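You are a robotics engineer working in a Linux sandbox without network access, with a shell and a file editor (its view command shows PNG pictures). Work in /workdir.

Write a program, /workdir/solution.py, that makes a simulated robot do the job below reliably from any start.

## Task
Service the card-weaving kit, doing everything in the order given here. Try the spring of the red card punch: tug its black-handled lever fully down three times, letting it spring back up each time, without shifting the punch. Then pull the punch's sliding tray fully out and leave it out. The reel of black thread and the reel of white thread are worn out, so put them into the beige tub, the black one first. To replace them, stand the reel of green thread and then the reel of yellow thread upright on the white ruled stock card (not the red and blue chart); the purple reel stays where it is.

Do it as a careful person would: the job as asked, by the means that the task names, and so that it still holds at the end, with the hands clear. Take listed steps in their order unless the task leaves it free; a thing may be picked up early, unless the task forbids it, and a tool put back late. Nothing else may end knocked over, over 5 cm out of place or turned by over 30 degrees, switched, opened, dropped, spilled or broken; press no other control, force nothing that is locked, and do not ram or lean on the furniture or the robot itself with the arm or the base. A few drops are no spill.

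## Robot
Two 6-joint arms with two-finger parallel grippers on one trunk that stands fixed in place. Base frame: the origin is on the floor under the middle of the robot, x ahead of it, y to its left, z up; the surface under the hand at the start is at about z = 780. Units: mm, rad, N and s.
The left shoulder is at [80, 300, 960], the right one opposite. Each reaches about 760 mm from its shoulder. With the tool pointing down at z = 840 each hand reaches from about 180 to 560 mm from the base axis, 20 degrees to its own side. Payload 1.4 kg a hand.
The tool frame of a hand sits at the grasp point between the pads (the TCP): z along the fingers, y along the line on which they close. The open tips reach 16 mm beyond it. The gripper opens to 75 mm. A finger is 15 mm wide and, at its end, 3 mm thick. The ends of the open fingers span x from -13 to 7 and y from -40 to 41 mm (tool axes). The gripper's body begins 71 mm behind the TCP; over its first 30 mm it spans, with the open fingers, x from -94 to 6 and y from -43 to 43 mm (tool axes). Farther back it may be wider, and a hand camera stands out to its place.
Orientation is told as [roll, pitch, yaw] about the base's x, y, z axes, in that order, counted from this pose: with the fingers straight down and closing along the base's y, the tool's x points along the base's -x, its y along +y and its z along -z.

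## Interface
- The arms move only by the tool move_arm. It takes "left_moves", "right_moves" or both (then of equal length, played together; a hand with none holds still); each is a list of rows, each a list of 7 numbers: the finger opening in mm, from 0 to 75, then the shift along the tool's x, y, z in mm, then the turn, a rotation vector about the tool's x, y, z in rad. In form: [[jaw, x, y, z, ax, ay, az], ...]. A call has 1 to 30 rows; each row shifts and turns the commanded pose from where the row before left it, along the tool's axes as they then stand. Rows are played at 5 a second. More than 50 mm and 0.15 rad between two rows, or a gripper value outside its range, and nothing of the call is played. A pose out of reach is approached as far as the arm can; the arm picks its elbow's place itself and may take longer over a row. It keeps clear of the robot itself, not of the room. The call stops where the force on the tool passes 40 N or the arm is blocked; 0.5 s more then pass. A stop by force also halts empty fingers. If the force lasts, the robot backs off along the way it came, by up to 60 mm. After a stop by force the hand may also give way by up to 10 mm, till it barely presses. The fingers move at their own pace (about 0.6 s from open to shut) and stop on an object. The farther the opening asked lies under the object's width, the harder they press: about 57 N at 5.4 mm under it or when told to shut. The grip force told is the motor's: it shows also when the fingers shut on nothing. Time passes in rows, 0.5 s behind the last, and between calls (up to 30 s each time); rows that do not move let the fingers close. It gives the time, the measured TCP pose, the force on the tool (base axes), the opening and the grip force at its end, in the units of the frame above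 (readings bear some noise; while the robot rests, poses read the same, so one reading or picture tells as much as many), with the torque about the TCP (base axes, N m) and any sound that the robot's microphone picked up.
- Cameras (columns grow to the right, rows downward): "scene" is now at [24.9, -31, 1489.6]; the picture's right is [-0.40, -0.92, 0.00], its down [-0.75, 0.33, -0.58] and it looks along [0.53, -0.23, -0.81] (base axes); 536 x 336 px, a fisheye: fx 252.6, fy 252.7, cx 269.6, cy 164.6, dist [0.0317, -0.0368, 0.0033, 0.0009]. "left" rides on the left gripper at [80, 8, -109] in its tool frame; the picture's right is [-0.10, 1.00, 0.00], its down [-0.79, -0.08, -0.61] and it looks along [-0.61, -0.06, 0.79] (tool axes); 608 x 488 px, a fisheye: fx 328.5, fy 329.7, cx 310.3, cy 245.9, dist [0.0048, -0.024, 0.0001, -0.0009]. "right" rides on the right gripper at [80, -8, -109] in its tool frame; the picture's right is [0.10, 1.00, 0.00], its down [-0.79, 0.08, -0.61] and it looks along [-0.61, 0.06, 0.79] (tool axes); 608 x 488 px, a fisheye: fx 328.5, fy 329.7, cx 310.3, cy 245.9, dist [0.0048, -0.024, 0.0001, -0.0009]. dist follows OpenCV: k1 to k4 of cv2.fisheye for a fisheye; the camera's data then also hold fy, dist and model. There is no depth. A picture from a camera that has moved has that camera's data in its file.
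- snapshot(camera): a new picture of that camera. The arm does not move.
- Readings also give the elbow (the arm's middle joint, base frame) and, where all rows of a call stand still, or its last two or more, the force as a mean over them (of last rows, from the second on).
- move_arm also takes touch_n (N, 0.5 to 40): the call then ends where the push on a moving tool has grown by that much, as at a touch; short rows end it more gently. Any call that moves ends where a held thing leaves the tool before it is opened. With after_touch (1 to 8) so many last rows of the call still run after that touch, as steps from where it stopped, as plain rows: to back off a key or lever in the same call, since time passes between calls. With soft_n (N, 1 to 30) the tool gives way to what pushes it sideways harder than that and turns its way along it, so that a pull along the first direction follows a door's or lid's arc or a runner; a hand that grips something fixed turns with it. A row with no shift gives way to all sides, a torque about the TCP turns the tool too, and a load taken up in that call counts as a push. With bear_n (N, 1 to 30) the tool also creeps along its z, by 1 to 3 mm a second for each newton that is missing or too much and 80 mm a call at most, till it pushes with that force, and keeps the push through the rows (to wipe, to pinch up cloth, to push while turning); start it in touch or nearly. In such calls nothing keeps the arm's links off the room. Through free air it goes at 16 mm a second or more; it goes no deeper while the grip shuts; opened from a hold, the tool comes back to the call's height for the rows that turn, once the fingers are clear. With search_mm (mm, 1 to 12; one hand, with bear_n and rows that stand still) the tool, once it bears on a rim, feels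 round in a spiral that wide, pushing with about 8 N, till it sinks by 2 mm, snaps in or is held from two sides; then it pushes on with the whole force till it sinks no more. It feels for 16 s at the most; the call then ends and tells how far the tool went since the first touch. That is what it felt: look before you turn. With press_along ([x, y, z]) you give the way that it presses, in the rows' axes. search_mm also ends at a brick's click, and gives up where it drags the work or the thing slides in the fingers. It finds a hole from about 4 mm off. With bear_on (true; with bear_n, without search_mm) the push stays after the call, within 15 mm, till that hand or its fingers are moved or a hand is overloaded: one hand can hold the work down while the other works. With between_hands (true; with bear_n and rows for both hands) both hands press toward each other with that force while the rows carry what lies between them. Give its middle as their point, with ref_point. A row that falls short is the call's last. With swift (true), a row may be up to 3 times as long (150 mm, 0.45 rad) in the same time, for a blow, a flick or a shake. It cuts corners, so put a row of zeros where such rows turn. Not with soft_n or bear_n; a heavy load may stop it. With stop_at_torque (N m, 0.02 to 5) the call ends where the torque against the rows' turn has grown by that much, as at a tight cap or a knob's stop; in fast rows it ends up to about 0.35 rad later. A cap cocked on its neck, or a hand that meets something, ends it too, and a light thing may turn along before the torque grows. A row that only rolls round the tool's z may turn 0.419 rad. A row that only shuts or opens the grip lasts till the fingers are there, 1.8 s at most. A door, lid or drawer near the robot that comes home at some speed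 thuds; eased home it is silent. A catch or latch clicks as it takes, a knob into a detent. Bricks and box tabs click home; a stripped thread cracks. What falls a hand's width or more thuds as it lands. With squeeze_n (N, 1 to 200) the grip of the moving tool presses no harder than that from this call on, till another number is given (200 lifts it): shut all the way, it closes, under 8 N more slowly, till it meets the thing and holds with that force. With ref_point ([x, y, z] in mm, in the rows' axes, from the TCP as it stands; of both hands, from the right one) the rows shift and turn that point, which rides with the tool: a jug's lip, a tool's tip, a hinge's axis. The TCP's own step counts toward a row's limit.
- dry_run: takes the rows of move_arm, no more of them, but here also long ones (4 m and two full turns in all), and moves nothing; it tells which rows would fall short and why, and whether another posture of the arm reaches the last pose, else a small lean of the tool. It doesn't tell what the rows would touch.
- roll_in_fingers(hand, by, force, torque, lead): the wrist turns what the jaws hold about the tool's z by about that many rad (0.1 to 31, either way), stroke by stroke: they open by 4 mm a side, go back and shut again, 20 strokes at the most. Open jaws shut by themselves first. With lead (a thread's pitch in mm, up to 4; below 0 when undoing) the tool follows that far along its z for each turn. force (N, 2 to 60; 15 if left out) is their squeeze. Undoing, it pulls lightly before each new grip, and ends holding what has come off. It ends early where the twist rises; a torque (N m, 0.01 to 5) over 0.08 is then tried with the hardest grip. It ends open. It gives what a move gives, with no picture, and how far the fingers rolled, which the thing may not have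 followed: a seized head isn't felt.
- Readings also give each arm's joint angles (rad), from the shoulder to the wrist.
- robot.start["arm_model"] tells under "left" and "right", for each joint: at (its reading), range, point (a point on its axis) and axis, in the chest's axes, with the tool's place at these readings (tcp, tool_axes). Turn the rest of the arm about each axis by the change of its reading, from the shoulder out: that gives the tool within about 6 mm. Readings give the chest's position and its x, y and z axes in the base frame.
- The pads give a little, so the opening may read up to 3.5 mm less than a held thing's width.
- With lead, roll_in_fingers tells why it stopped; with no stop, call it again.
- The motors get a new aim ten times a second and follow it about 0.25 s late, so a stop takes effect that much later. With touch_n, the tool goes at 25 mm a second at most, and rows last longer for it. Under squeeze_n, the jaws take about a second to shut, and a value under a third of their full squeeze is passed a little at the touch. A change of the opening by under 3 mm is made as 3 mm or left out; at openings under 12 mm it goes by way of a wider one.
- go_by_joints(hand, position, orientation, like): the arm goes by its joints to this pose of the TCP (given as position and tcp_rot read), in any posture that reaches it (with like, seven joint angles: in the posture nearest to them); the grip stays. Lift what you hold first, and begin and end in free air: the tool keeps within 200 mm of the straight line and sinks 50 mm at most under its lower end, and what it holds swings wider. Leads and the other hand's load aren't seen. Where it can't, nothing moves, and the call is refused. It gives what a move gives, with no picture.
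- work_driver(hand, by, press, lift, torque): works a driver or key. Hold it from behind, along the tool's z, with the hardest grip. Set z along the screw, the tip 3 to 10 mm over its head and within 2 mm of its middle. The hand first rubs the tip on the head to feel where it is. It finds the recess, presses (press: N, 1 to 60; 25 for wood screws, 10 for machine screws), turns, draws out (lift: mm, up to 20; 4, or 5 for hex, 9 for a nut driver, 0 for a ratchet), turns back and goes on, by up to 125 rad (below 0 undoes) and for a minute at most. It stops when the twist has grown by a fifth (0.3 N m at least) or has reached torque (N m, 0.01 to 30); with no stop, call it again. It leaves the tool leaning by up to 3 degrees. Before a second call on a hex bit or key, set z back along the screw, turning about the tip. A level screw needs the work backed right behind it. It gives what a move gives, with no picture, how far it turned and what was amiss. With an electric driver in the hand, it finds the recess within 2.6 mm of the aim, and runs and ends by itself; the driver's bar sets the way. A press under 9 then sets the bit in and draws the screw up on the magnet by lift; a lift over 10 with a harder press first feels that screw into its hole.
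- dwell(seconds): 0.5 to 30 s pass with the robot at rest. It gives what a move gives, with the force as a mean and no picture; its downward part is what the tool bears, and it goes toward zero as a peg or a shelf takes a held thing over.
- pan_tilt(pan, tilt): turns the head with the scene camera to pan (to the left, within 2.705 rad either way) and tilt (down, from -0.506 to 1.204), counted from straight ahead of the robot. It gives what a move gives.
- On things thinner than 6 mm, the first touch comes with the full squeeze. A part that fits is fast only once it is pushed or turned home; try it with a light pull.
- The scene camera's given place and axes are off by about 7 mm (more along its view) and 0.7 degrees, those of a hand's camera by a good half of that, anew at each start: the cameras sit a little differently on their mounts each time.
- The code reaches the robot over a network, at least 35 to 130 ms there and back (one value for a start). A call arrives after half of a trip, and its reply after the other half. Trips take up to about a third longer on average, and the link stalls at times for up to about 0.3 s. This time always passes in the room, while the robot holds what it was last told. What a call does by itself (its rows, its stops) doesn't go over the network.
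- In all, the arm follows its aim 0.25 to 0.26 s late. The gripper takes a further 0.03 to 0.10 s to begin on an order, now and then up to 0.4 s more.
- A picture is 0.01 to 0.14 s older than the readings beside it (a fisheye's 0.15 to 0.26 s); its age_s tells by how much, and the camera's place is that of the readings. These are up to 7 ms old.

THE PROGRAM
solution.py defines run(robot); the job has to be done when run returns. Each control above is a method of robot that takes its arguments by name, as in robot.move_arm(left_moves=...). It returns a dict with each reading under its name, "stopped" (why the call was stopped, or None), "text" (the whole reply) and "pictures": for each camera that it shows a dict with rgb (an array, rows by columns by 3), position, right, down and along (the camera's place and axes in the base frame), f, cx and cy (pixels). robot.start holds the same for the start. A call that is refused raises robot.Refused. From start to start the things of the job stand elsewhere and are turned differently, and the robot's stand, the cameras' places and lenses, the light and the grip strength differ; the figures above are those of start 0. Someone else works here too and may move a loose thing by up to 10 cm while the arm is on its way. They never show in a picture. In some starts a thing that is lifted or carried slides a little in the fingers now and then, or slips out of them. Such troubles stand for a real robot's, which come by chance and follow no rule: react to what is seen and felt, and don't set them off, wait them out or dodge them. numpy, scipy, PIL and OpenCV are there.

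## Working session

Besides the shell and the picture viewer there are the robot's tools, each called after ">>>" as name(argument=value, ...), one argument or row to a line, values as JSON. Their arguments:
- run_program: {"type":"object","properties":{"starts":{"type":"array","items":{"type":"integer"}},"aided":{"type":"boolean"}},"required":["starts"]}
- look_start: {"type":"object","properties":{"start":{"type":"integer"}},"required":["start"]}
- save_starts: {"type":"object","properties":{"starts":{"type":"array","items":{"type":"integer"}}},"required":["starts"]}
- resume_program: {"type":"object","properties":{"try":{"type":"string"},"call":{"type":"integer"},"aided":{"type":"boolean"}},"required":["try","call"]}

Start 0 reads:
clock: 0.0
left_position: [396.8, 303.0, 885.0]
left_tcp_rot: [0.007, -0.002, -0.002]
left_wrist_force: [-0.7, 0.5, -0.9]
left_torque: [0.01, -0.01, 0.0]
left_gripper_width: 74.9
left_grip_force: 0.1
left_joint angles: [-0.003, 0.464, 0.0, 1.63, 1.047, 1.578, -0.005]
left_elbow: [198.1, 300.9, 1196.0]
right_position: [393.5, -299.8, 884.5]
right_tcp_rot: [-0.005, 0.016, 0.009]
right_wrist_force: [-0.2, 0.2, 0.4]
right_torque: [-0.02, 0.02, -0.05]
right_gripper_width: 74.9
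right_grip_force: 0.0
right_joint angles: [0.003, 0.469, 0.0, 1.628, 1.059, 1.576, -0.005]
right_elbow: [199.0, -299.0, 1195.1]
chest position: [-0.1, 0.0, 960.1]
chest axes: [[1.0, 0.0, 0.0], [0.0, 1.0, 0.0], [0.0, 0.0, 1.0]]
head pan, tilt: [-0.414, 0.951]
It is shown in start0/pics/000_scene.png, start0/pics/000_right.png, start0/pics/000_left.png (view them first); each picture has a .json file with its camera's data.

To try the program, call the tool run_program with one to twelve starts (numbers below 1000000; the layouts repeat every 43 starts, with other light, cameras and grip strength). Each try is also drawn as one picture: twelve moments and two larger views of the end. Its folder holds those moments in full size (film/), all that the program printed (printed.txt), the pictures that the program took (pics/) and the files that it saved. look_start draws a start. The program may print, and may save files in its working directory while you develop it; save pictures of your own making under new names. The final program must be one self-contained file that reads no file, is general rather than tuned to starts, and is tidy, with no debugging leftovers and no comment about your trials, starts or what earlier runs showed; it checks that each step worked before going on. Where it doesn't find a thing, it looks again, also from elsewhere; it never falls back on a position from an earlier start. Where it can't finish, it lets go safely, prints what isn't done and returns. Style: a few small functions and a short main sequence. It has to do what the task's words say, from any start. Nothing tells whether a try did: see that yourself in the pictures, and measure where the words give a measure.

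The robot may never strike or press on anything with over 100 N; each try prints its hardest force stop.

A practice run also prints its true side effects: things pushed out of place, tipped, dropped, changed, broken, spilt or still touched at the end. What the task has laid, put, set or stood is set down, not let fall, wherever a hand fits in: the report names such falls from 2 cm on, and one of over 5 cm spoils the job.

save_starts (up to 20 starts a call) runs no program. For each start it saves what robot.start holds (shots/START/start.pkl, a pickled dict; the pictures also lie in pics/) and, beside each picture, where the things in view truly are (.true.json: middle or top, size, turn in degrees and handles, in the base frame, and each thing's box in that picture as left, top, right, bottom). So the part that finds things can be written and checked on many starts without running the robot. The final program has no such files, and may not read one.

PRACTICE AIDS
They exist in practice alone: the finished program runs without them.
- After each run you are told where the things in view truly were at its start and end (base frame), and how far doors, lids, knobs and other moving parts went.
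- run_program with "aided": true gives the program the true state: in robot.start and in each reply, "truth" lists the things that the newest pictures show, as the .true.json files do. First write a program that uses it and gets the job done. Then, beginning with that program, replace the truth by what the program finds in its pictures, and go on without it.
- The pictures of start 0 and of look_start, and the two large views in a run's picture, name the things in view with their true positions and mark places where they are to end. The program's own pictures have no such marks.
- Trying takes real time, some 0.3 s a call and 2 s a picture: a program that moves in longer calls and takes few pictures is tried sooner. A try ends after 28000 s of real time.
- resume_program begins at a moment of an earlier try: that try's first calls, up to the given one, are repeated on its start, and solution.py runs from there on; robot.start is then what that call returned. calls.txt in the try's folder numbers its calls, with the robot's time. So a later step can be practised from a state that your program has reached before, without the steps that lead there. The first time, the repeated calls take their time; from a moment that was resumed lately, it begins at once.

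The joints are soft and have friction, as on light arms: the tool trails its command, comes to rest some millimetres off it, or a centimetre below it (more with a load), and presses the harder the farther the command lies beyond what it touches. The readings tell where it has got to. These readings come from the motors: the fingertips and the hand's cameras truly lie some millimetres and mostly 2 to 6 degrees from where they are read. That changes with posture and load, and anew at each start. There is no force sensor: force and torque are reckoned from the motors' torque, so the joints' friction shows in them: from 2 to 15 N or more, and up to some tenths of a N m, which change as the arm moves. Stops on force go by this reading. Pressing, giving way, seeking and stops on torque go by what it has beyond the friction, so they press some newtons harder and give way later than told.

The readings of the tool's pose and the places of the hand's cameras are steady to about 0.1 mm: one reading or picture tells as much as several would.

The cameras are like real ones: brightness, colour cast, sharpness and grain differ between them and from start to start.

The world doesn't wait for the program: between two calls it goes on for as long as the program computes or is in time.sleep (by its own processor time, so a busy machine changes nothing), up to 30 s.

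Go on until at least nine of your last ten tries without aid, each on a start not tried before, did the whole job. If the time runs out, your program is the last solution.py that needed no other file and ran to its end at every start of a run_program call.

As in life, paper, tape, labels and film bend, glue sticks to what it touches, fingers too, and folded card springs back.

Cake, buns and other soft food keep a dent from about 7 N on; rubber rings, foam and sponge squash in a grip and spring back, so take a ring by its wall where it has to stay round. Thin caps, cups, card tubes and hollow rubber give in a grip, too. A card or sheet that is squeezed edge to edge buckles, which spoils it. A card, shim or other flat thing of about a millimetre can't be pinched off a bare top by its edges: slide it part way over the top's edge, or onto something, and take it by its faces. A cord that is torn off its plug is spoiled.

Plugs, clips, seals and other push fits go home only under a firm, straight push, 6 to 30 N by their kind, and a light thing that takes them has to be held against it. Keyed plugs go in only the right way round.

```bash
cd /workdir; ls -laR . | head -50; cat start0/pics/*.json; nproc; free -g; python3 -V; pip list 2>/dev/null | head -50
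```

```text
.:
total 16
drwxr-xr-x  4 agent agent 4096 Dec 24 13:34 .
drwxr-xr-x 22 root  root  4096 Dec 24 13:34 ..
drwxr-xr-x  2 agent agent 4096 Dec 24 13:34 pics
drwxr-xr-x  3 agent agent 4096 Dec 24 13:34 start0

./pics:
total 8
drwxr-xr-x 2 agent agent 4096 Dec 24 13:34 .
drwxr-xr-x 4 agent agent 4096 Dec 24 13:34 ..

./start0:
total 12
drwxr-xr-x 3 agent agent 4096 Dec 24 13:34 .
drwxr-xr-x 4 agent agent 4096 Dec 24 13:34 ..
drwxr-xr-x 2 agent agent 4096 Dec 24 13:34 pics

./start0/pics:
total 1124
drwxr-xr-x 2 agent agent   4096 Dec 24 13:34 .
drwxr-xr-x 3 agent agent   4096 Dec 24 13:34 ..
-rw-r--r-- 1 agent agent    272 Jan  1  1970 000_left.json
-rw-r--r-- 1 agent agent 373190 Jan  1  1970 000_left.png
-rw-r--r-- 1 agent agent    271 Jan  1  1970 000_right.json
-rw-r--r-- 1 agent agent 466719 Jan  1  1970 000_right.png
-rw-r--r-- 1 agent agent    271 Jan  1  1970 000_scene.json
-rw-r--r-- 1 agent agent 284377 Jan  1  1970 000_scene.png
{"position": [317.4, 309.9, 993.6], "right": [0.0982, 0.9951, 0.0057], "down": [0.7872, -0.0811, 0.6113], "along": [0.6088, -0.0555, -0.7914], "f": 328.5, "cx": 310.3, "cy": 245.9, "fy": 329.7, "dist": [0.0048, -0.024, 0.0001, -0.0009], "model": "fisheye", "age_s": 0.236}{"position": [315.4, -307.7, 996.0], "right": [-0.1062, 0.9943, -0.0049], "down": [0.7962, 0.088, 0.5986], "along": [0.5956, 0.0597, -0.8011], "f": 328.5, "cx": 310.3, "cy": 245.9, "fy": 329.7, "dist": [0.0048, -0.024, 0.0001, -0.0009], "model": "fisheye", "age_s": 0.22}{"position": [24.9, -31.0, 1489.6], "right": [-0.4013, -0.916, 0.0], "down": [-0.7454, 0.3265, -0.5812], "along": [0.5324, -0.2332, -0.8138], "f": 252.6, "cx": 269.6, "cy": 164.6, "fy": 252.7, "dist": [0.0317, -0.0368, 0.0033, 0.0009], "model": "fisheye", "age_s": 0.167}2
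               total        used        free      shared  buff/cache   available
Mem:               3           0           3           0           0           3
Swap:              0           0           0
Python 3.13.15
```

View /workdir/start0/pics/000_scene.png

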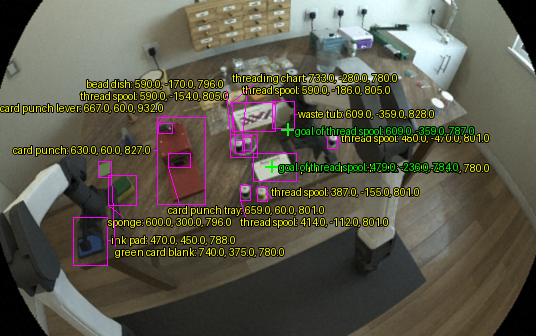

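View /workdir/start0/pics/000_right.png

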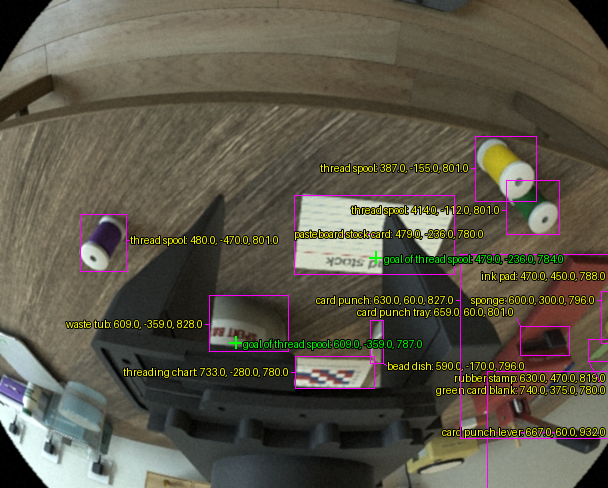

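View /workdir/start0/pics/000_left.png

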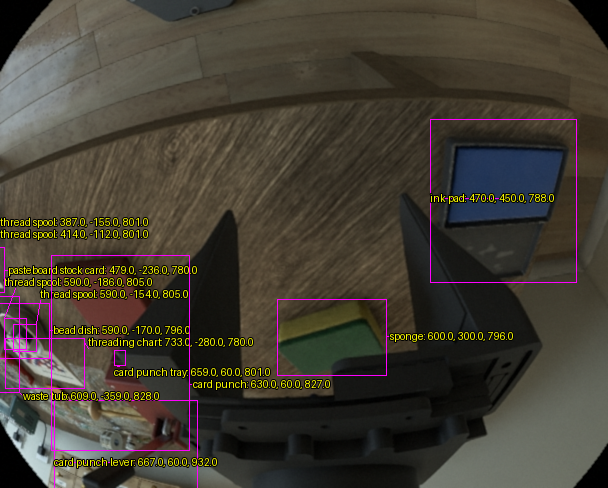

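>>> save_starts(
  starts=[0,1,2,3,4,5,6,7,8,9,10,11,12,13,14,15,16,17,18,19],
)

```text
shots/0: start.pkl, pics/000_scene.true.json, pics/000_right.true.json, pics/000_left.true.json
shots/1: start.pkl, pics/000_scene.true.json, pics/000_right.true.json, pics/000_left.true.json
shots/2: start.pkl, pics/000_scene.true.json, pics/000_right.true.json, pics/000_left.true.json
shots/3: start.pkl, pics/000_scene.true.json, pics/000_right.true.json, pics/000_left.true.json
shots/4: start.pkl, pics/000_scene.true.json, pics/000_right.true.json, pics/000_left.true.json
shots/5: start.pkl, pics/000_scene.true.json, pics/000_right.true.json, pics/000_left.true.json
shots/6: start.pkl, pics/000_scene.true.json, pics/000_right.true.json, pics/000_left.true.json
shots/7: start.pkl, pics/000_scene.true.json, pics/000_right.true.json, pics/000_left.true.json
shots/8: start.pkl, pics/000_scene.true.json, pics/000_right.true.json, pics/000_left.true.json
shots/9: start.pkl, pics/000_scene.true.json, pics/000_right.true.json, pics/000_left.true.json
shots/10: start.pkl, pics/000_scene.true.json, pics/000_right.true.json, pics/000_left.true.json
shots/11: start.pkl, pics/000_scene.true.json, pics/000_right.true.json, pics/000_left.true.json
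shots/12: start.pkl, pics/000_scene.true.json, pics/000_right.true.json, pics/000_left.true.json
shots/13: start.pkl, pics/000_scene.true.json, pics/000_right.true.json, pics/000_left.true.json
shots/14: start.pkl, pics/000_scene.true.json, pics/000_right.true.json, pics/000_left.true.json
shots/15: start.pkl, pics/000_scene.true.json, pics/000_right.true.json, pics/000_left.true.json
shots/16: start.pkl, pics/000_scene.true.json, pics/000_right.true.json, pics/000_left.true.json
shots/17: start.pkl, pics/000_scene.true.json, pics/000_right.true.json, pics/000_left.true.json
shots/18: start.pkl, pics/000_scene.true.json, pics/000_right.true.json, pics/000_left.true.json
shots/19: start.pkl, pics/000_scene.true.json, pics/000_right.true.json, pics/000_left.true.json
```

>>> look_start(
  start=1,
)

```text
clock: 0.0
left_position: [396.2, 296.9, 886.8]
left_tcp_rot: [-0.007, 0.003, -0.013]
left_wrist_force: [0.0, 0.3, 0.1]
left_torque: [0.0, 0.01, 0.01]
left_gripper_width: 75.0
left_grip_force: 0.1
left_joint angles: [0.005, 0.464, 0.0, 1.623, 1.056, 1.564, -0.005]
left_elbow: [197.9, 299.1, 1196.0]
right_position: [397.5, -297.1, 884.5]
right_tcp_rot: [0.007, -0.002, 0.01]
right_wrist_force: [-0.6, 0.5, 0.8]
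right_torque: [0.01, -0.02, 0.0]
right_gripper_width: 75.0
right_grip_force: 0.1
right_joint angles: [0.005, 0.468, 0.0, 1.628, 1.044, 1.564, -0.005]
right_elbow: [198.8, -299.0, 1195.9]
chest position: [-0.1, 0.2, 960.0]
chest axes: [[1.0, 0.0, 0.0], [0.0, 1.0, 0.0], [0.0, 0.0, 1.0]]
head pan, tilt: [0.29, 0.96]
pictures: runs/002_start1/pics/000_scene.png, runs/002_start1/pics/000_right.png, runs/002_start1/pics/000_left.png
```

```bash
cd /workdir; ls shots/0 shots/0/pics; cat shots/0/pics/000_scene.true.json; echo; python3 -c "
import pickle
d=pickle.load(open('shots/0/start.pkl','rb'))
for k,v in d.items():
    if k=='pictures':
        for c,p in v.items():
            print(c,{a:(b if a!='rgb' else b.shape) for a,b in p.items()})
    else: print(k,repr(v))
"; python3 -c "
import numpy, scipy, cv2, PIL; print(numpy.__version__, scipy.__version__, cv2.__version__, PIL.__version__)"; python3 -c "import matplotlib"; python3 -c "import sklearn";
```

```text
shots/0:
pics
start.pkl

shots/0/pics:
000_left.json
000_left.png
000_left.true.json
000_right.json
000_right.png
000_right.true.json
000_scene.json
000_scene.png
000_scene.true.json
{"time_s": 0.0, "things": [{"name": "card punch lever", "centre": [667.0, 60.0, 932.0], "handles": [[637.0, 60.0, 969.0]], "moves": "turns", "axis": [0.0, -1.0, 0.0], "pivot": [750.0, 60.0, 863.0], "now": -0.0, "shut_open": [0.0, 36.0], "box": [158, 123, 172, 133]}, {"name": "card punch tray", "centre": [659.0, 60.0, 801.0], "handles": [[605.0, 60.0, 816.0]], "moves": "slides", "axis": [-1.0, 0.0, 0.0], "now": 0.0, "shut_open": [0.0, 120.0], "box": [168, 153, 190, 167]}, {"name": "thread spool", "centre": [590.0, -154.0, 805.0], "size": [28.0, 28.0, 43.0], "yaw": -90.0, "tilt": 0, "foot_top_z": [784.0, 827.0], "box": [235, 140, 244, 153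]}, {"name": "waste tub", "centre": [609.0, -359.0, 828.0], "size": [124.0, 121.0, 95.0], "yaw": -3.0, "tilt": 0, "foot_top_z": [780.0, 875.0], "box": [272, 101, 294, 128]}, {"name": "thread spool", "centre": [590.0, -186.0, 805.0], "size": [28.0, 28.0, 43.0], "yaw": -90.0, "tilt": 0, "foot_top_z": [784.0, 827.0], "box": [242, 137, 251, 150]}, {"name": "thread spool", "centre": [414.0, -112.0, 801.0], "size": [28.0, 28.0, 43.0], "yaw": -168.0, "tilt": 0, "foot_top_z": [780.0, 823.0], "box": [240, 185, 250, 200]}, {"name": "pasteboard stock card", "centre": [479.0, -236.0, 780.0], "size": [127.0, 76.0, 1.0], "yaw": -92.0, "tilt": 0, "foot_top_z": [780.0, 781.0], "box": [253, 153, 296, 181]}, {"name": "thread spool", "centre": [387.0, -155.0, 801.0], "size": [28.0, 28.0, 43.0], "yaw": -90.0, "tilt": 0, "foot_top_z": [780.0, 823.0], "box": [257, 187, 267, 201]}, {"name": "ink pad", "centre": [470.0, 450.0, 788.0], "size": [110.0, 144.0, 16.0], "yaw": -90.0, "tilt": 0, "foot_top_z": [780.0, 796.0], "box": [73, 217, 107, 265]}, {"name": "thread spool", "centre": [480.0, -470.0, 801.0], "size": [28.0, 28.0, 43.0], "yaw": -90.0, "tilt": 0, "foot_top_z": [780.0, 823.0], "box": [327, 134, 337, 148]}, {"name": "sponge", "centre": [600.0, 300.0, 796.0], "corners": [[643.0, 268.0, 783.0], [613.0, 352.0, 783.0], [557.0, 332.0, 797.0], [587.0, 248.0, 809.0]], "top_z": 812.0, "box": [108, 175, 136, 205]}, {"name": "bead dish", "centre": [590.0, -170.0, 796.0], "size": [96.0, 94.0, 33.0], "yaw": -90.0, "tilt": 0, "foot_top_z": [780.0, 813.0], "box": [230, 134, 257, 157]}, {"name": "rubber stamp", "centre": [630.0, 470.0, 819.0], "size": [62.0, 32.0, 78.0], "yaw": -90.0, "tilt": 0, "foot_top_z": [780.0, 858.0], "handles": [[630.0, 470.0, 841.0]]}, {"name": "threading chart", "centre": [733.0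, -280.0, 780.0], "corners": [[795.0, -194.0, 780.0], [677.0, -190.0, 780.0], [671.0, -365.0, 780.0], [789.0, -370.0, 780.0]], "top_z": 780.0, "own_corners": [[677.0, -190.0, 780.0], [671.0, -365.0, 780.0], [789.0, -370.0, 780.0], [795.0, -194.0, 780.0]], "lies_open": 1.0, "box": [232, 102, 275, 131]}, {"name": "green card blank", "centre": [740.0, 375.0, 780.0], "size": [58.0, 61.0, 1.0], "yaw": -95.0, "tilt": 0, "foot_top_z": [780.0, 781.0], "box": [98, 161, 111, 177]}, {"name": "card punch", "centre": [630.0, 60.0, 827.0], "size": [110.0, 300.0, 95.0], "yaw": -90.0, "tilt": 0, "foot_top_z": [780.0, 875.0], "box": [157, 117, 205, 204]}]}
stopped None
text 'clock: 0.0\nleft_position: [396.8, 303.0, 885.0]\nleft_tcp_rot: [0.007, -0.002, -0.002]\nleft_wrist_force: [-0.7, 0.5, -0.9]\nleft_torque: [0.01, -0.01, 0.0]\nleft_gripper_width: 74.9\nleft_grip_force: 0.1\nleft_joint angles: [-0.003, 0.464, 0.0, 1.63, 1.047, 1.578, -0.005]\nleft_elbow: [198.1, 300.9, 1196.0]\nright_position: [393.5, -299.8, 884.5]\nright_tcp_rot: [-0.005, 0.016, 0.009]\nright_wrist_force: [-0.2, 0.2, 0.4]\nright_torque: [-0.02, 0.02, -0.05]\nright_gripper_width: 74.9\nright_grip_force: 0.0\nright_joint angles: [0.003, 0.469, 0.0, 1.628, 1.059, 1.576, -0.005]\nright_elbow: [199.0, -299.0, 1195.1]\nchest position: [-0.1, 0.0, 960.1]\nchest axes: [[1.0, 0.0, 0.0], [0.0, 1.0, 0.0], [0.0, 0.0, 1.0]]\nhead pan, tilt: [-0.414, 0.951]'
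clock 0.0
left_position [396.8, 303.0, 885.0]
left_tcp_rot [0.007, -0.002, -0.002]
left_wrist_force [-0.7, 0.5, -0.9]
left_torque [0.01, -0.01, 0.0]
left_gripper_width 74.9
left_grip_force 0.1
left_joint angles [-0.003, 0.464, 0.0, 1.63, 1.047, 1.578, -0.005]
left_elbow [198.1, 300.9, 1196.0]
right_position [393.5, -299.8, 884.5]
right_tcp_rot [-0.005, 0.016, 0.009]
right_wrist_force [-0.2, 0.2, 0.4]
right_torque [-0.02, 0.02, -0.05]
right_gripper_width 74.9
right_grip_force 0.0
right_joint angles [0.003, 0.469, 0.0, 1.628, 1.059, 1.576, -0.005]
right_elbow [199.0, -299.0, 1195.1]
chest position [-0.1, 0.0, 960.1]
chest axes [[1.0, 0.0, 0.0], [0.0, 1.0, 0.0], [0.0, 0.0, 1.0]]
head pan, tilt [-0.414, 0.951]
scene {'position': array([  24.9,  -31. , 1489.6]), 'right': array([-0.4013, -0.916 ,  0.    ]), 'down': array([-0.7454,  0.3265, -0.5812]), 'along': array([ 0.5324, -0.2332, -0.8138]), 'f': 252.6, 'cx': 269.6, 'cy': 164.6, 'fy': 252.7, 'dist': array([ 0.0317, -0.0368,  0.0033,  0.0009]), 'model': 'fisheye', 'age_s': 0.167, 'rgb': (336, 536, 3)}
right {'position': array([ 315.4, -307.7,  996. ]), 'right': array([-0.1062,  0.9943, -0.0049]), 'down': array([0.7962, 0.088 , 0.5986]), 'along': array([ 0.5956,  0.0597, -0.8011]), 'f': 328.5, 'cx': 310.3, 'cy': 245.9, 'fy': 329.7, 'dist': array([ 0.0048, -0.024 ,  0.0001, -0.0009]), 'model': 'fisheye', 'age_s': 0.22, 'rgb': (488, 608, 3)}
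left {'position': array([317.4, 309.9, 993.6]), 'right': array([0.0982, 0.9951, 0.0057]), 'down': array([ 0.7872, -0.0811,  0.6113]), 'along': array([ 0.6088, -0.0555, -0.7914]), 'f': 328.5, 'cx': 310.3, 'cy': 245.9, 'fy': 329.7, 'dist': array([ 0.0048, -0.024 ,  0.0001, -0.0009]), 'model': 'fisheye', 'age_s': 0.236, 'rgb': (488, 608, 3)}
arm_model {'left': {'at': [-0.00419, 0.46478, 0.0, 1.62944, 1.04632, 1.57778, -0.00506], 'range': [[-2.58309, 3.01942], [-1.53589, 2.05949], [0.0, 0.0], [0.03491, 3.05433], [-1.53589, 1.53589], [0.03491, 3.10669], [-2.05949, 2.05949]], 'point': [[60.0, 300.0, -40.9], [80.0, 300.1, 0.0], [80.0, 300.1, 0.0], [198.3, 300.6, 236.0], [440.5, 301.6, 165.5], [480.1, 301.8, 91.5], [440.6, 301.9, 56.2]], 'axis': [[0.0, 0.0, -1.0], [-0.0042, 1.0, 0.0], [0.0, 0.0, 0.0], [-0.0042, 1.0, 0.0], [-0.0042, 1.0, 0.0], [1.0, 0.0042, 0.001], [-0.001, -0.0071, 1.0]], 'slides': [False, False, False, False, False, False, False], 'tcp': [396.8, 302.8, -74.8], 'tool_axes': [[-1.0, 0.0009, -0.001], [0.0009, 1.0, 0.0071], [0.001, 0.0071, -1.0]]}, 'right': {'at': [0.00419, 0.46914, 0.0, 1.62857, 1.05907, 1.57656, -0.00471], 'range': [[-2.58309, 3.01942], [-1.53589, 2.05949], [0.0, 0.0], [0.03491, 3.05433], [-1.53589, 1.53589], [0.03491, 3.10669], [-2.05949, 2.05949]], 'point': [[60.0, -300.0, -40.9], [80.0, -299.9, 0.0], [80.0, -299.9, 0.0], [199.4, -299.4, 235.5], [441.3, -298.4, 164.1], [479.7, -298.3, 89.5], [439.6, -298.6, 54.8]], 'axis': [[0.0, 0.0, 1.0], [-0.0042, 1.0, 0.0], [0.0, 0.0, 0.0], [-0.0042, 1.0, 0.0], [-0.0042, 1.0, 0.0], [-0.9999, -0.0042, 0.0152], [-0.0152, -0.0058, -0.9999]], 'slides': [False, False, False, False, False, False, False], 'tcp': [393.7, -299.8, -75.5], 'tool_axes': [[-0.9998, -0.0088, 0.0152], [-0.0089, 0.9999, -0.0056], [-0.0152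, -0.0058, -0.9999]]}}
2.3.5 1.16.1 4.12.0 12.3.0Traceback (most recent call last):
  File "<string>", line 1, in <module>
    import matplotlib
ModuleNotFoundError: No module named 'matplotlib'
Traceback (most recent call last):
  File "<string>", line 1, in <module>
    import sklearn
ModuleNotFoundError: No module named 'sklearn'
```

View /workdir/runs/002_start1/pics/000_scene.png

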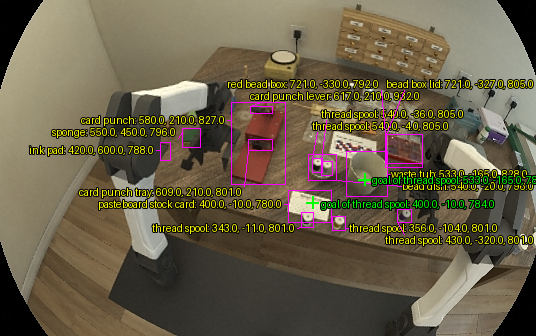

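>>> save_starts(
  starts=[20,21,22,23,24,25,26,27,28,29,30,31,32],
)

```text
shots/20: start.pkl, pics/000_scene.true.json, pics/000_right.true.json, pics/000_left.true.json
shots/21: start.pkl, pics/000_scene.true.json, pics/000_right.true.json, pics/000_left.true.json
shots/22: start.pkl, pics/000_scene.true.json, pics/000_right.true.json, pics/000_left.true.json
shots/23: start.pkl, pics/000_scene.true.json, pics/000_right.true.json, pics/000_left.true.json
shots/24: start.pkl, pics/000_scene.true.json, pics/000_right.true.json, pics/000_left.true.json
shots/25: start.pkl, pics/000_scene.true.json, pics/000_right.true.json, pics/000_left.true.json
shots/26: start.pkl, pics/000_scene.true.json, pics/000_right.true.json, pics/000_left.true.json
shots/27: start.pkl, pics/000_scene.true.json, pics/000_right.true.json, pics/000_left.true.json
shots/28: start.pkl, pics/000_scene.true.json, pics/000_right.true.json, pics/000_left.true.json
shots/29: start.pkl, pics/000_scene.true.json, pics/000_right.true.json, pics/000_left.true.json
shots/30: start.pkl, pics/000_scene.true.json, pics/000_right.true.json, pics/000_left.true.json
shots/31: start.pkl, pics/000_scene.true.json, pics/000_right.true.json, pics/000_left.true.json
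shots/32: start.pkl, pics/000_scene.true.json, pics/000_right.true.json, pics/000_left.true.json
```

```bash
cd /workdir; mkdir -p tmp; python3 -c "
import pickle,cv2,numpy as np
ims=[]
for s in range(4):
    d=pickle.load(open(f'shots/{s}/start.pkl','rb'))
    im=d['pictures']['scene']['rgb'][:,:,::-1]
    ims.append(cv2.resize(im[40:260,60:480],None,fx=2.3,fy=2.3,interpolation=cv2.INTER_CUBIC))
cv2.imwrite('tmp/a.png',np.vstack([np.hstack(ims[:2]),np.hstack(ims[2:])]))
"
python3 -c "
import json,glob
for s in range(20):
    T={}
    for c in ['scene','left','right']:
        for t in json.load(open(f'shots/{s}/pics/000_{c}.true.json'))['things']:
            T[(t['name'],tuple(t['centre']))]=t
    print(s)
    o=[]
    for k,t in sorted(T.items()):
        o.append('%s %s%s'%(t['name'],[int(x) for x in t['centre']],(' y%d'%t['yaw']) if 'yaw' in t and 'spool' not in t['name'] else ''))
    print('  '+'; '.join(o))
"
```

```text
0
  bead dish [590, -170, 796] y-90; card punch [630, 60, 827] y-90; card punch lever [667, 60, 932]; card punch tray [659, 60, 801]; green card blank [740, 375, 780] y-95; ink pad [470, 450, 788] y-90; pasteboard stock card [479, -236, 780] y-92; rubber stamp [630, 470, 819] y-90; sponge [600, 300, 796]; thread spool [387, -155, 801]; thread spool [414, -112, 801]; thread spool [480, -470, 801]; thread spool [590, -186, 805]; thread spool [590, -154, 805]; threading chart [733, -280, 780]; waste tub [609, -359, 828] y-3
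1
  bead box lid [721, -327, 805]; bead dish [540, -20, 796] y-90; card punch [580, 210, 827] y-90; card punch lever [617, 210, 932]; card punch ram [679, 210, 839]; card punch tray [609, 210, 801]; ink pad [420, 600, 788] y-90; pasteboard stock card [400, -10, 780] y-90; red bead box [721, -330, 792] y-91; sponge [550, 450, 796]; thread spool [343, -11, 801]; thread spool [356, -104, 801]; thread spool [430, -320, 801]; thread spool [540, -36, 805]; thread spool [540, -4, 805]; waste tub [533, -165, 828] y112
2
  bead dish [640, -120, 796] y-90; card punch [680, 110, 827] y-90; card punch lever [717, 110, 932]; card punch tray [709, 110, 801]; green card blank [790, 425, 780] y-95; ink pad [520, 500, 788] y-90; pasteboard stock card [472, -129, 780] y-173; rubber stamp [680, 520, 819] y-90; sponge [650, 350, 796]; thread spool [517, -258, 801]; thread spool [530, -420, 801]; thread spool [614, -18, 801]; thread spool [640, -136, 805]; thread spool [640, -104, 805]; threading chart [783, -230, 780]; waste tub [646, -348, 828] y-30
3
  bead dish [540, -120, 796] y-90; card punch [580, 110, 827] y-90; card punch lever [617, 110, 932]; card punch tray [609, 110, 801]; green card blank [690, 425, 780] y-95; ink pad [420, 500, 788] y-90; pasteboard stock card [378, -107, 780] y-173; rubber stamp [580, 520, 819] y-90; sponge [550, 350, 796]; thread spool [342, -46, 801]; thread spool [430, -420, 801]; thread spool [487, -236, 801]; thread spool [540, -136, 805]; thread spool [540, -104, 805]; threading chart [683, -230, 780]; waste tub [588, -263, 828] y-85
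4
  bead box lid [278, -953, 805]; bead dish [368, -608, 796] y-135; card punch lever [585, -500, 932]; card punch tray [579, -494, 801]; lace bobbin bag [528, -716, 789] y-135; pasteboard stock card [269, -540, 780] y63; red bead box [276, -955, 792] y-136; thread spool [78, -742, 801]; thread spool [109, -642, 801]; thread spool [330, -453, 801]; thread spool [356, -619, 805]; thread spool [379, -597, 805]; threading chart [391, -787, 780]; waste tub [204, -813, 828] y-147; weaving card [438, -904, 789] y-128; weaving card [439, -903, 788] y-128
5
  bead dish [640, -170, 796] y-90; card punch [680, 60, 827] y-90; card punch lever [717, 60, 932]; card punch tray [709, 60, 801]; green card blank [790, 375, 780] y-95; ink pad [520, 450, 788] y-90; pasteboard stock card [464, -180, 780] y67; rubber stamp [680, 470, 819] y-90; sponge [650, 300, 796]; thread spool [492, 10, 801]; thread spool [530, -470, 801]; thread spool [561, -181, 801]; thread spool [640, -186, 805]; thread spool [640, -154, 805]; threading chart [783, -280, 780]; waste tub [671, -307, 828] y-77
6
  bead dish [640, -70, 796] y-90; card punch [680, 160, 827] y-90; card punch lever [717, 160, 932]; card punch ram [779, 160, 839]; card punch tray [709, 160, 801]; ink pad [520, 550, 788] y-90; pasteboard stock card [485, -30, 780] y-34; rubber stamp [680, 570, 819] y-90; sponge [650, 400, 796]; thread spool [466, 96, 801]; thread spool [497, -143, 801]; thread spool [530, -370, 801]; thread spool [640, -86, 805]; thread spool [640, -54, 805]; threading chart [783, -180, 780]; waste tub [529, -247, 828] y8
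7
  bead dish [590, -120, 796] y-90; card punch [630, 110, 827] y-90; card punch lever [667, 110, 932]; card punch tray [659, 110, 801]; green card blank [740, 425, 780] y-95; ink pad [470, 500, 788] y-90; pasteboard stock card [443, -124, 780] y42; rubber stamp [630, 520, 819] y-90; sponge [600, 350, 796]; thread spool [390, -274, 801]; thread spool [480, -420, 801]; thread spool [583, -9, 801]; thread spool [590, -136, 805]; thread spool [590, -104, 805]; threading chart [733, -230, 780]; waste tub [614, -379, 828] y73
8
  bead dish [590, -120, 796] y-90; card punch [630, 110, 827] y-90; card punch lever [667, 110, 932]; card punch tray [659, 110, 801]; green card blank [740, 425, 780] y-95; ink pad [470, 500, 788] y-90; pasteboard stock card [450, -110, 780] y-90; rubber stamp [630, 520, 819] y-90; sponge [600, 350, 796]; thread spool [445, -197, 801]; thread spool [480, -420, 801]; thread spool [495, 5, 801]; thread spool [590, -136, 805]; thread spool [590, -104, 805]; threading chart [733, -230, 780]; waste tub [531, -308, 828] y-98
9
  bead dish [590, -170, 796] y-90; card punch [630, 60, 827] y-90; card punch lever [667, 60, 932]; card punch tray [659, 60, 801]; green card blank [740, 375, 780] y-95; ink pad [470, 450, 788] y-90; pasteboard stock card [408, -107, 780] y95; rubber stamp [630, 470, 819] y-90; sponge [600, 300, 796]; thread spool [392, -280, 801]; thread spool [431, 98, 801]; thread spool [480, -470, 801]; thread spool [590, -186, 805]; thread spool [590, -154, 805]; threading chart [733, -280, 780]; waste tub [605, -381, 828] y-19
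10
  bead dish [640, -170, 796] y-90; card punch [680, 60, 827] y-90; card punch lever [717, 60, 932]; card punch tray [709, 60, 801]; green card blank [790, 375, 780] y-95; ink pad [520, 450, 788] y-90; pasteboard stock card [487, -190, 780] y-126; rubber stamp [680, 470, 819] y-90; sponge [650, 300, 796]; thread spool [445, -311, 801]; thread spool [530, -470, 801]; thread spool [554, -67, 801]; thread spool [640, -186, 805]; thread spool [640, -154, 805]; threading chart [783, -280, 780]; waste tub [646, -328, 828] y28
11
  bead dish [640, -120, 796] y-90; card punch [680, 110, 827] y-90; card punch lever [717, 110, 932]; card punch tray [709, 110, 801]; green card blank [790, 425, 780] y-95; ink pad [520, 500, 788] y-90; pasteboard stock card [499, -119, 780] y-73; rubber stamp [680, 520, 819] y-90; sponge [650, 350, 796]; thread spool [489, 4, 801]; thread spool [502, -295, 801]; thread spool [530, -420, 801]; thread spool [640, -136, 805]; thread spool [640, -104, 805]; threading chart [783, -230, 780]; waste tub [658, -346, 828] y-81
12
  bead dish [640, -170, 796] y-90; card punch [680, 60, 827] y-90; card punch lever [717, 60, 932]; card punch tray [709, 60, 801]; green card blank [790, 375, 780] y-95; ink pad [520, 450, 788] y-90; pasteboard stock card [528, -170, 780] y-103; rubber stamp [680, 470, 819] y-90; sponge [650, 300, 796]; thread spool [452, -411, 801]; thread spool [511, -62, 801]; thread spool [530, -470, 801]; thread spool [640, -186, 805]; thread spool [640, -154, 805]; threading chart [783, -280, 780]; waste tub [683, -414, 828] y5
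13
  bead dish [640, -170, 796] y-90; card punch [680, 60, 827] y-90; card punch lever [717, 60, 932]; card punch tray [709, 60, 801]; green card blank [790, 375, 780] y-95; ink pad [520, 450, 788] y-90; pasteboard stock card [489, -103, 780] y-178; rubber stamp [680, 470, 819] y-90; sponge [650, 300, 796]; thread spool [487, -415, 801]; thread spool [530, -470, 801]; thread spool [603, -67, 801]; thread spool [640, -186, 805]; thread spool [640, -154, 805]; threading chart [783, -280, 780]; waste tub [673, -371, 828] y-16
14
  bead dish [590, -170, 796] y-90; card punch [630, 60, 827] y-90; card punch lever [667, 60, 932]; card punch tray [659, 60, 801]; green card blank [740, 375, 780] y-95; ink pad [470, 450, 788] y-90; pasteboard stock card [462, -88, 780] y111; rubber stamp [630, 470, 819] y-90; sponge [600, 300, 796]; thread spool [385, -252, 801]; thread spool [425, 32, 801]; thread spool [480, -470, 801]; thread spool [590, -186, 805]; thread spool [590, -154, 805]; threading chart [733, -280, 780]; waste tub [616, -337, 828] y150
15
  bead dish [540, -120, 796] y-90; card punch [580, 110, 827] y-90; card punch lever [617, 110, 932]; card punch tray [609, 110, 801]; green card blank [690, 425, 780] y-95; ink pad [420, 500, 788] y-90; pasteboard stock card [378, -50, 780] y29; rubber stamp [580, 520, 819] y-90; sponge [550, 350, 796]; thread spool [381, 61, 801]; thread spool [409, -194, 801]; thread spool [430, -420, 801]; thread spool [540, -136, 805]; thread spool [540, -104, 805]; threading chart [683, -230, 780]; waste tub [609, -263, 828] y-91
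16
  bead dish [640, -120, 796] y-90; card punch [680, 110, 827] y-90; card punch lever [717, 110, 932]; card punch tray [709, 110, 801]; green card blank [790, 425, 780] y-95; ink pad [520, 500, 788] y-90; pasteboard stock card [510, -154, 780] y-13; rubber stamp [680, 520, 819] y-90; sponge [650, 350, 796]; thread spool [470, -283, 801]; thread spool [530, -420, 801]; thread spool [579, 2, 801]; thread spool [640, -136, 805]; thread spool [640, -104, 805]; threading chart [783, -230, 780]; waste tub [586, -320, 828] y-99
17
  bead box lid [771, -277, 805]; bead dish [590, 30, 796] y-90; card punch [630, 260, 827] y-90; card punch lever [667, 260, 932]; card punch ram [729, 260, 839]; card punch tray [659, 260, 801]; ink pad [470, 650, 788] y-90; pasteboard stock card [432, 65, 780] y-74; red bead box [771, -280, 792] y-91; sponge [600, 500, 796]; thread spool [408, 256, 801]; thread spool [480, -270, 801]; thread spool [495, -175, 801]; thread spool [590, 14, 805]; thread spool [590, 46, 805]; waste tub [597, -177, 828] y-99
18
  bead dish [640, -120, 796] y-90; card punch [680, 110, 827] y-90; card punch lever [717, 110, 932]; card punch tray [709, 110, 801]; green card blank [790, 425, 780] y-95; ink pad [520, 500, 788] y-90; pasteboard stock card [470, -133, 780] y-68; rubber stamp [680, 520, 819] y-90; sponge [650, 350, 796]; thread spool [439, 10, 801]; thread spool [530, -420, 801]; thread spool [541, -230, 801]; thread spool [640, -136, 805]; thread spool [640, -104, 805]; threading chart [783, -230, 780]; waste tub [676, -248, 828] y-94
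19
  bead box lid [671, -277, 805]; bead dish [490, 30, 796] y-90; card punch [530, 260, 827] y-90; card punch lever [567, 260, 932]; card punch ram [629, 260, 839]; card punch tray [559, 260, 801]; pasteboard stock card [345, 58, 780] y166; red bead box [671, -280, 792] y-91; sponge [500, 500, 796]; thread spool [300, 142, 801]; thread spool [380, -270, 801]; thread spool [381, -97, 801]; thread spool [490, 14, 805]; thread spool [490, 46, 805]; threading chart [633, -80, 780]; waste tub [518, -270, 828] y-146
```

View /workdir/tmp/a.png

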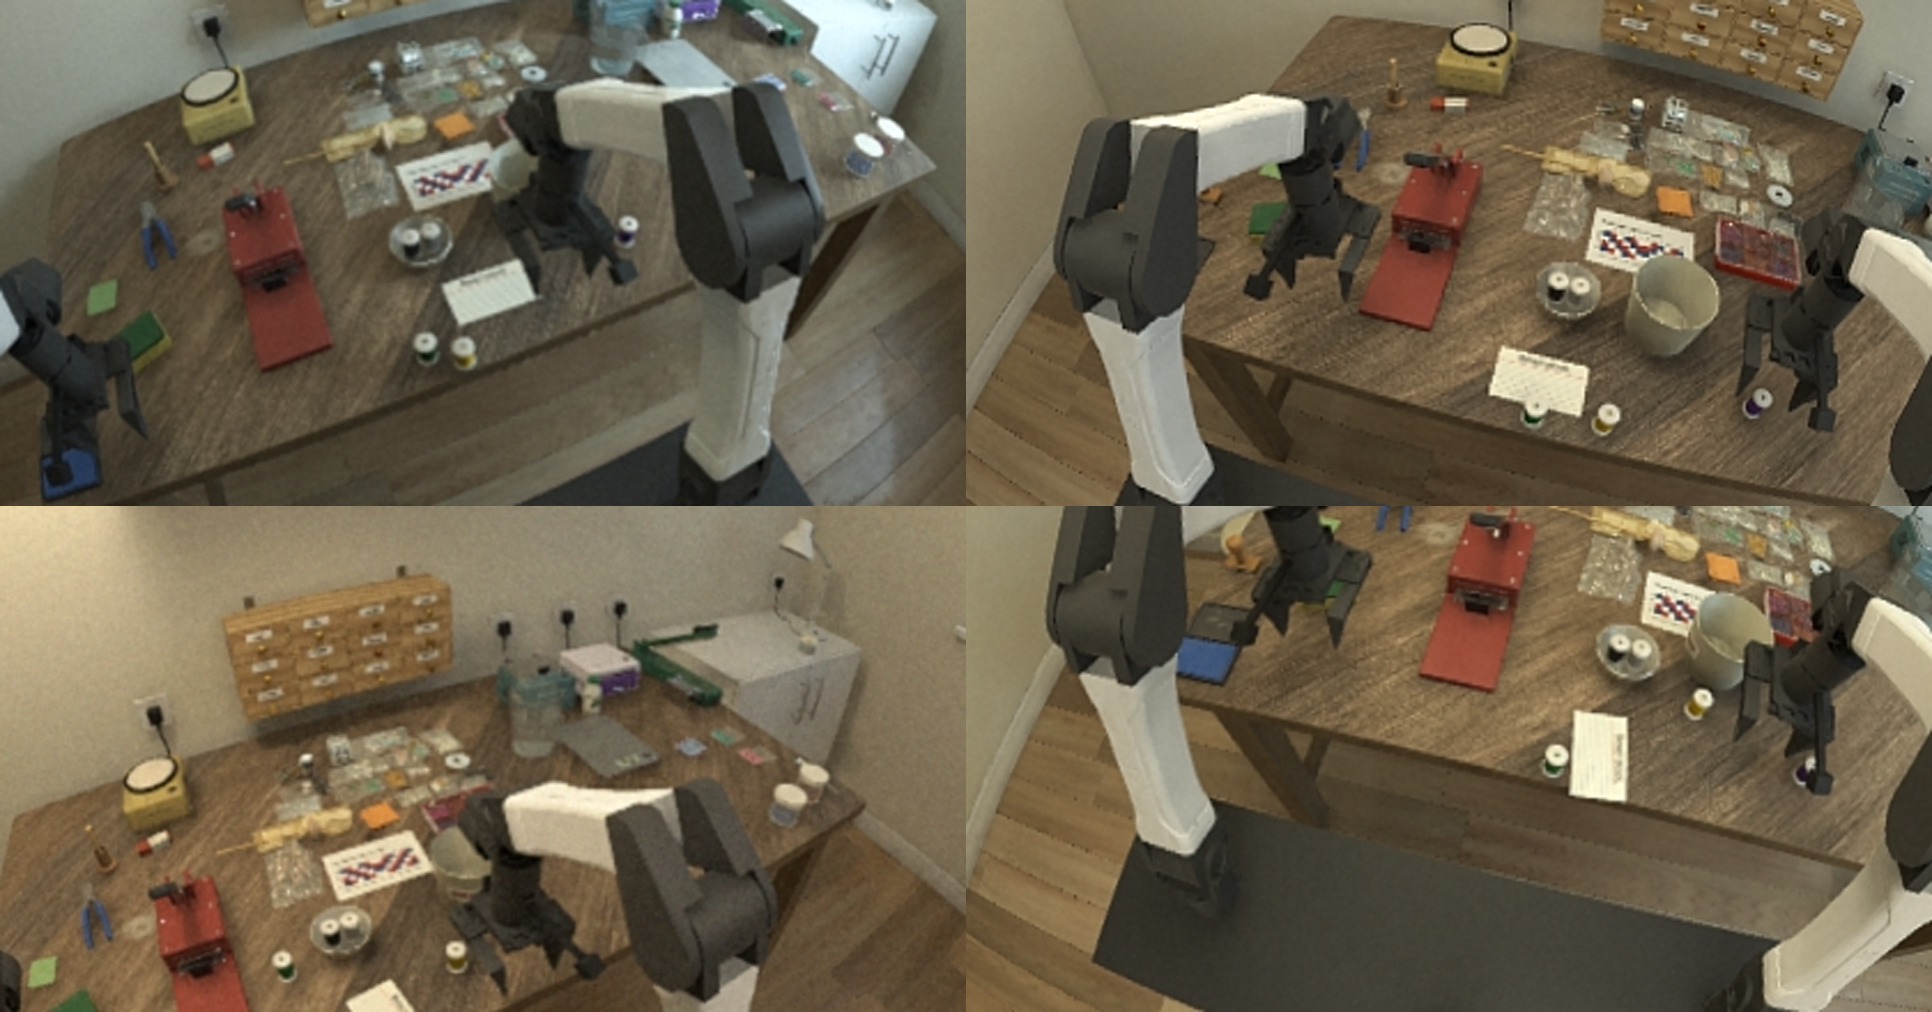

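```bash
cd /workdir; python3 -c "
import json,glob,pickle
for s in range(33):
    T={}
    for c in ['scene','left','right']:
        for t in json.load(open(f'shots/{s}/pics/000_{c}.true.json'))['things']:
            T[(t['name'],tuple(t['centre']))]=t
    d=pickle.load(open(f'shots/{s}/start.pkl','rb'))
    o=[]
    for k,t in sorted(T.items()):
        if t['name'] in ('card punch lever','bead dish','waste tub','pasteboard stock card','thread spool'):
            o.append('%s %s%s'%(t['name'].split()[-1],[int(x) for x in t['centre'][:2]],(' y%d'%t['yaw']) if 'yaw' in t and 'spool' not in t['name'] else ''))
    if s>=20 or s==4: print(s,d['head pan, tilt'],d['left_position'],d['right_position'],'; '.join(o))
"
python3 -c "
import pickle,cv2,numpy as np
ims=[]
for s in [4,17,19,20,21,22,23,24,25,26,27,28]:
    d=pickle.load(open(f'shots/{s}/start.pkl','rb'))
    im=d['pictures']['scene']['rgb'][:,:,::-1].copy()
    cv2.putText(im,str(s),(5,20),0,0.7,(0,255,255),2)
    ims.append(im)
cv2.imwrite('tmp/a.png',np.vstack([np.hstack(ims[i:i+3]) for i in range(0,12,3)]))
"
```

```text
4 [-0.789, 0.688] [397.7, 299.7, 885.2] [188.0, -626.6, 881.8] dish [368, -608] y-135; lever [585, -500]; card [269, -540] y63; spool [78, -742]; spool [109, -642]; spool [330, -453]; spool [356, -619]; spool [379, -597]; tub [204, -813] y-147
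20 [-0.262, 1.197] [400.7, 297.2, 897.0] [398.5, -303.0, 884.5] dish [690, -120] y-90; lever [767, 110]; card [539, -92] y36; spool [489, -292]; spool [511, -3]; spool [580, -420]; spool [690, -136]; spool [690, -104]; tub [708, -412] y-95
21 [-0.009, 1.183] [397.3, 301.3, 885.9] [394.4, -302.8, 884.8] dish [640, -120] y-90; lever [717, 110]; card [507, -86] y-43; spool [464, -300]; spool [530, -420]; spool [579, 21]; spool [640, -136]; spool [640, -104]; tub [593, -303] y-161
22 [0.091, 0.518] [399.7, 300.5, 886.5] [399.3, -303.3, 884.6] dish [640, -70] y-90; lever [717, 160]; card [488, -29] y-78; spool [467, 177]; spool [481, -268]; spool [530, -370]; spool [640, -86]; spool [640, -54]; tub [682, -217] y-167
23 [-0.028, 1.1] [397.3, 302.9, 884.8] [394.1, -302.9, 884.7] dish [640, -120] y-90; lever [717, 110]; card [485, -75] y158; spool [438, 19]; spool [492, -319]; spool [530, -420]; spool [640, -136]; spool [640, -104]; tub [656, -280] y-134
24 [-0.466, 0.525] [393.6, 301.2, 890.1] [397.0, -300.1, 884.5] dish [690, -170] y-90; lever [767, 60]; card [543, -139] y140; spool [501, 82]; spool [516, -355]; spool [580, -470]; spool [690, -186]; spool [690, -154]; tub [700, -418] y-2
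25 [-0.485, 0.991] [397.0, 299.7, 885.6] [397.2, -302.5, 884.5] dish [640, -120] y-90; lever [717, 110]; card [472, -242] y134; spool [436, 56]; spool [444, -349]; spool [530, -420]; spool [640, -136]; spool [640, -104]; tub [659, -425] y145
26 [-0.332, 0.703] [397.9, 302.9, 885.1] [396.4, -301.2, 883.9] dish [640, -120] y-90; lever [717, 110]; card [527, -82] y-99; spool [431, -151]; spool [530, -420]; spool [608, 1]; spool [640, -136]; spool [640, -104]; tub [609, -329] y-177
27 [0.175, 1.089] [398.2, 301.3, 885.4] [398.4, -303.1, 884.6] dish [590, -70] y-90; lever [667, 160]; card [467, -36] y89; spool [411, -204]; spool [480, -370]; spool [584, 56]; spool [590, -86]; spool [590, -54]; tub [599, -232] y158
28 [-0.382, 0.852] [397.2, 303.6, 885.2] [397.7, -298.9, 884.2] dish [590, 30] y-90; lever [667, 260]; card [452, 19] y-77; spool [384, 297]; spool [480, -270]; spool [510, -115]; spool [590, 14]; spool [590, 46]; tub [604, -243] y-139
29 [-0.202, 0.733] [397.1, 300.0, 885.0] [397.2, -303.0, 884.4] dish [590, -120] y-90; lever [667, 110]; card [434, -157] y175; spool [405, -299]; spool [443, -40]; spool [480, -420]; spool [590, -136]; spool [590, -104]; tub [596, -386] y47
30 [0.134, 1.171] [399.1, 297.1, 884.9] [397.1, -300.1, 884.6] dish [640, -120] y-90; lever [717, 110]; card [512, -109] y-72; spool [443, 62]; spool [509, -337]; spool [640, -136]; spool [640, -104]; tub [630, -306] y17
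31 [-0.585, 1.148] [398.2, 297.9, 885.5] [397.7, -299.8, 884.4] dish [590, -120] y-90; lever [667, 110]; card [418, -107] y-107; spool [402, -301]; spool [480, -420]; spool [519, -30]; spool [590, -136]; spool [590, -104]; tub [585, -315] y-76
32 [0.035, 1.201] [398.5, 299.5, 885.7] [394.5, -302.5, 884.4] dish [590, -120] y-90; lever [667, 110]; card [442, -112] y40; spool [411, 1]; spool [419, -345]; spool [480, -420]; spool [590, -136]; spool [590, -104]; tub [519, -263] y95
```

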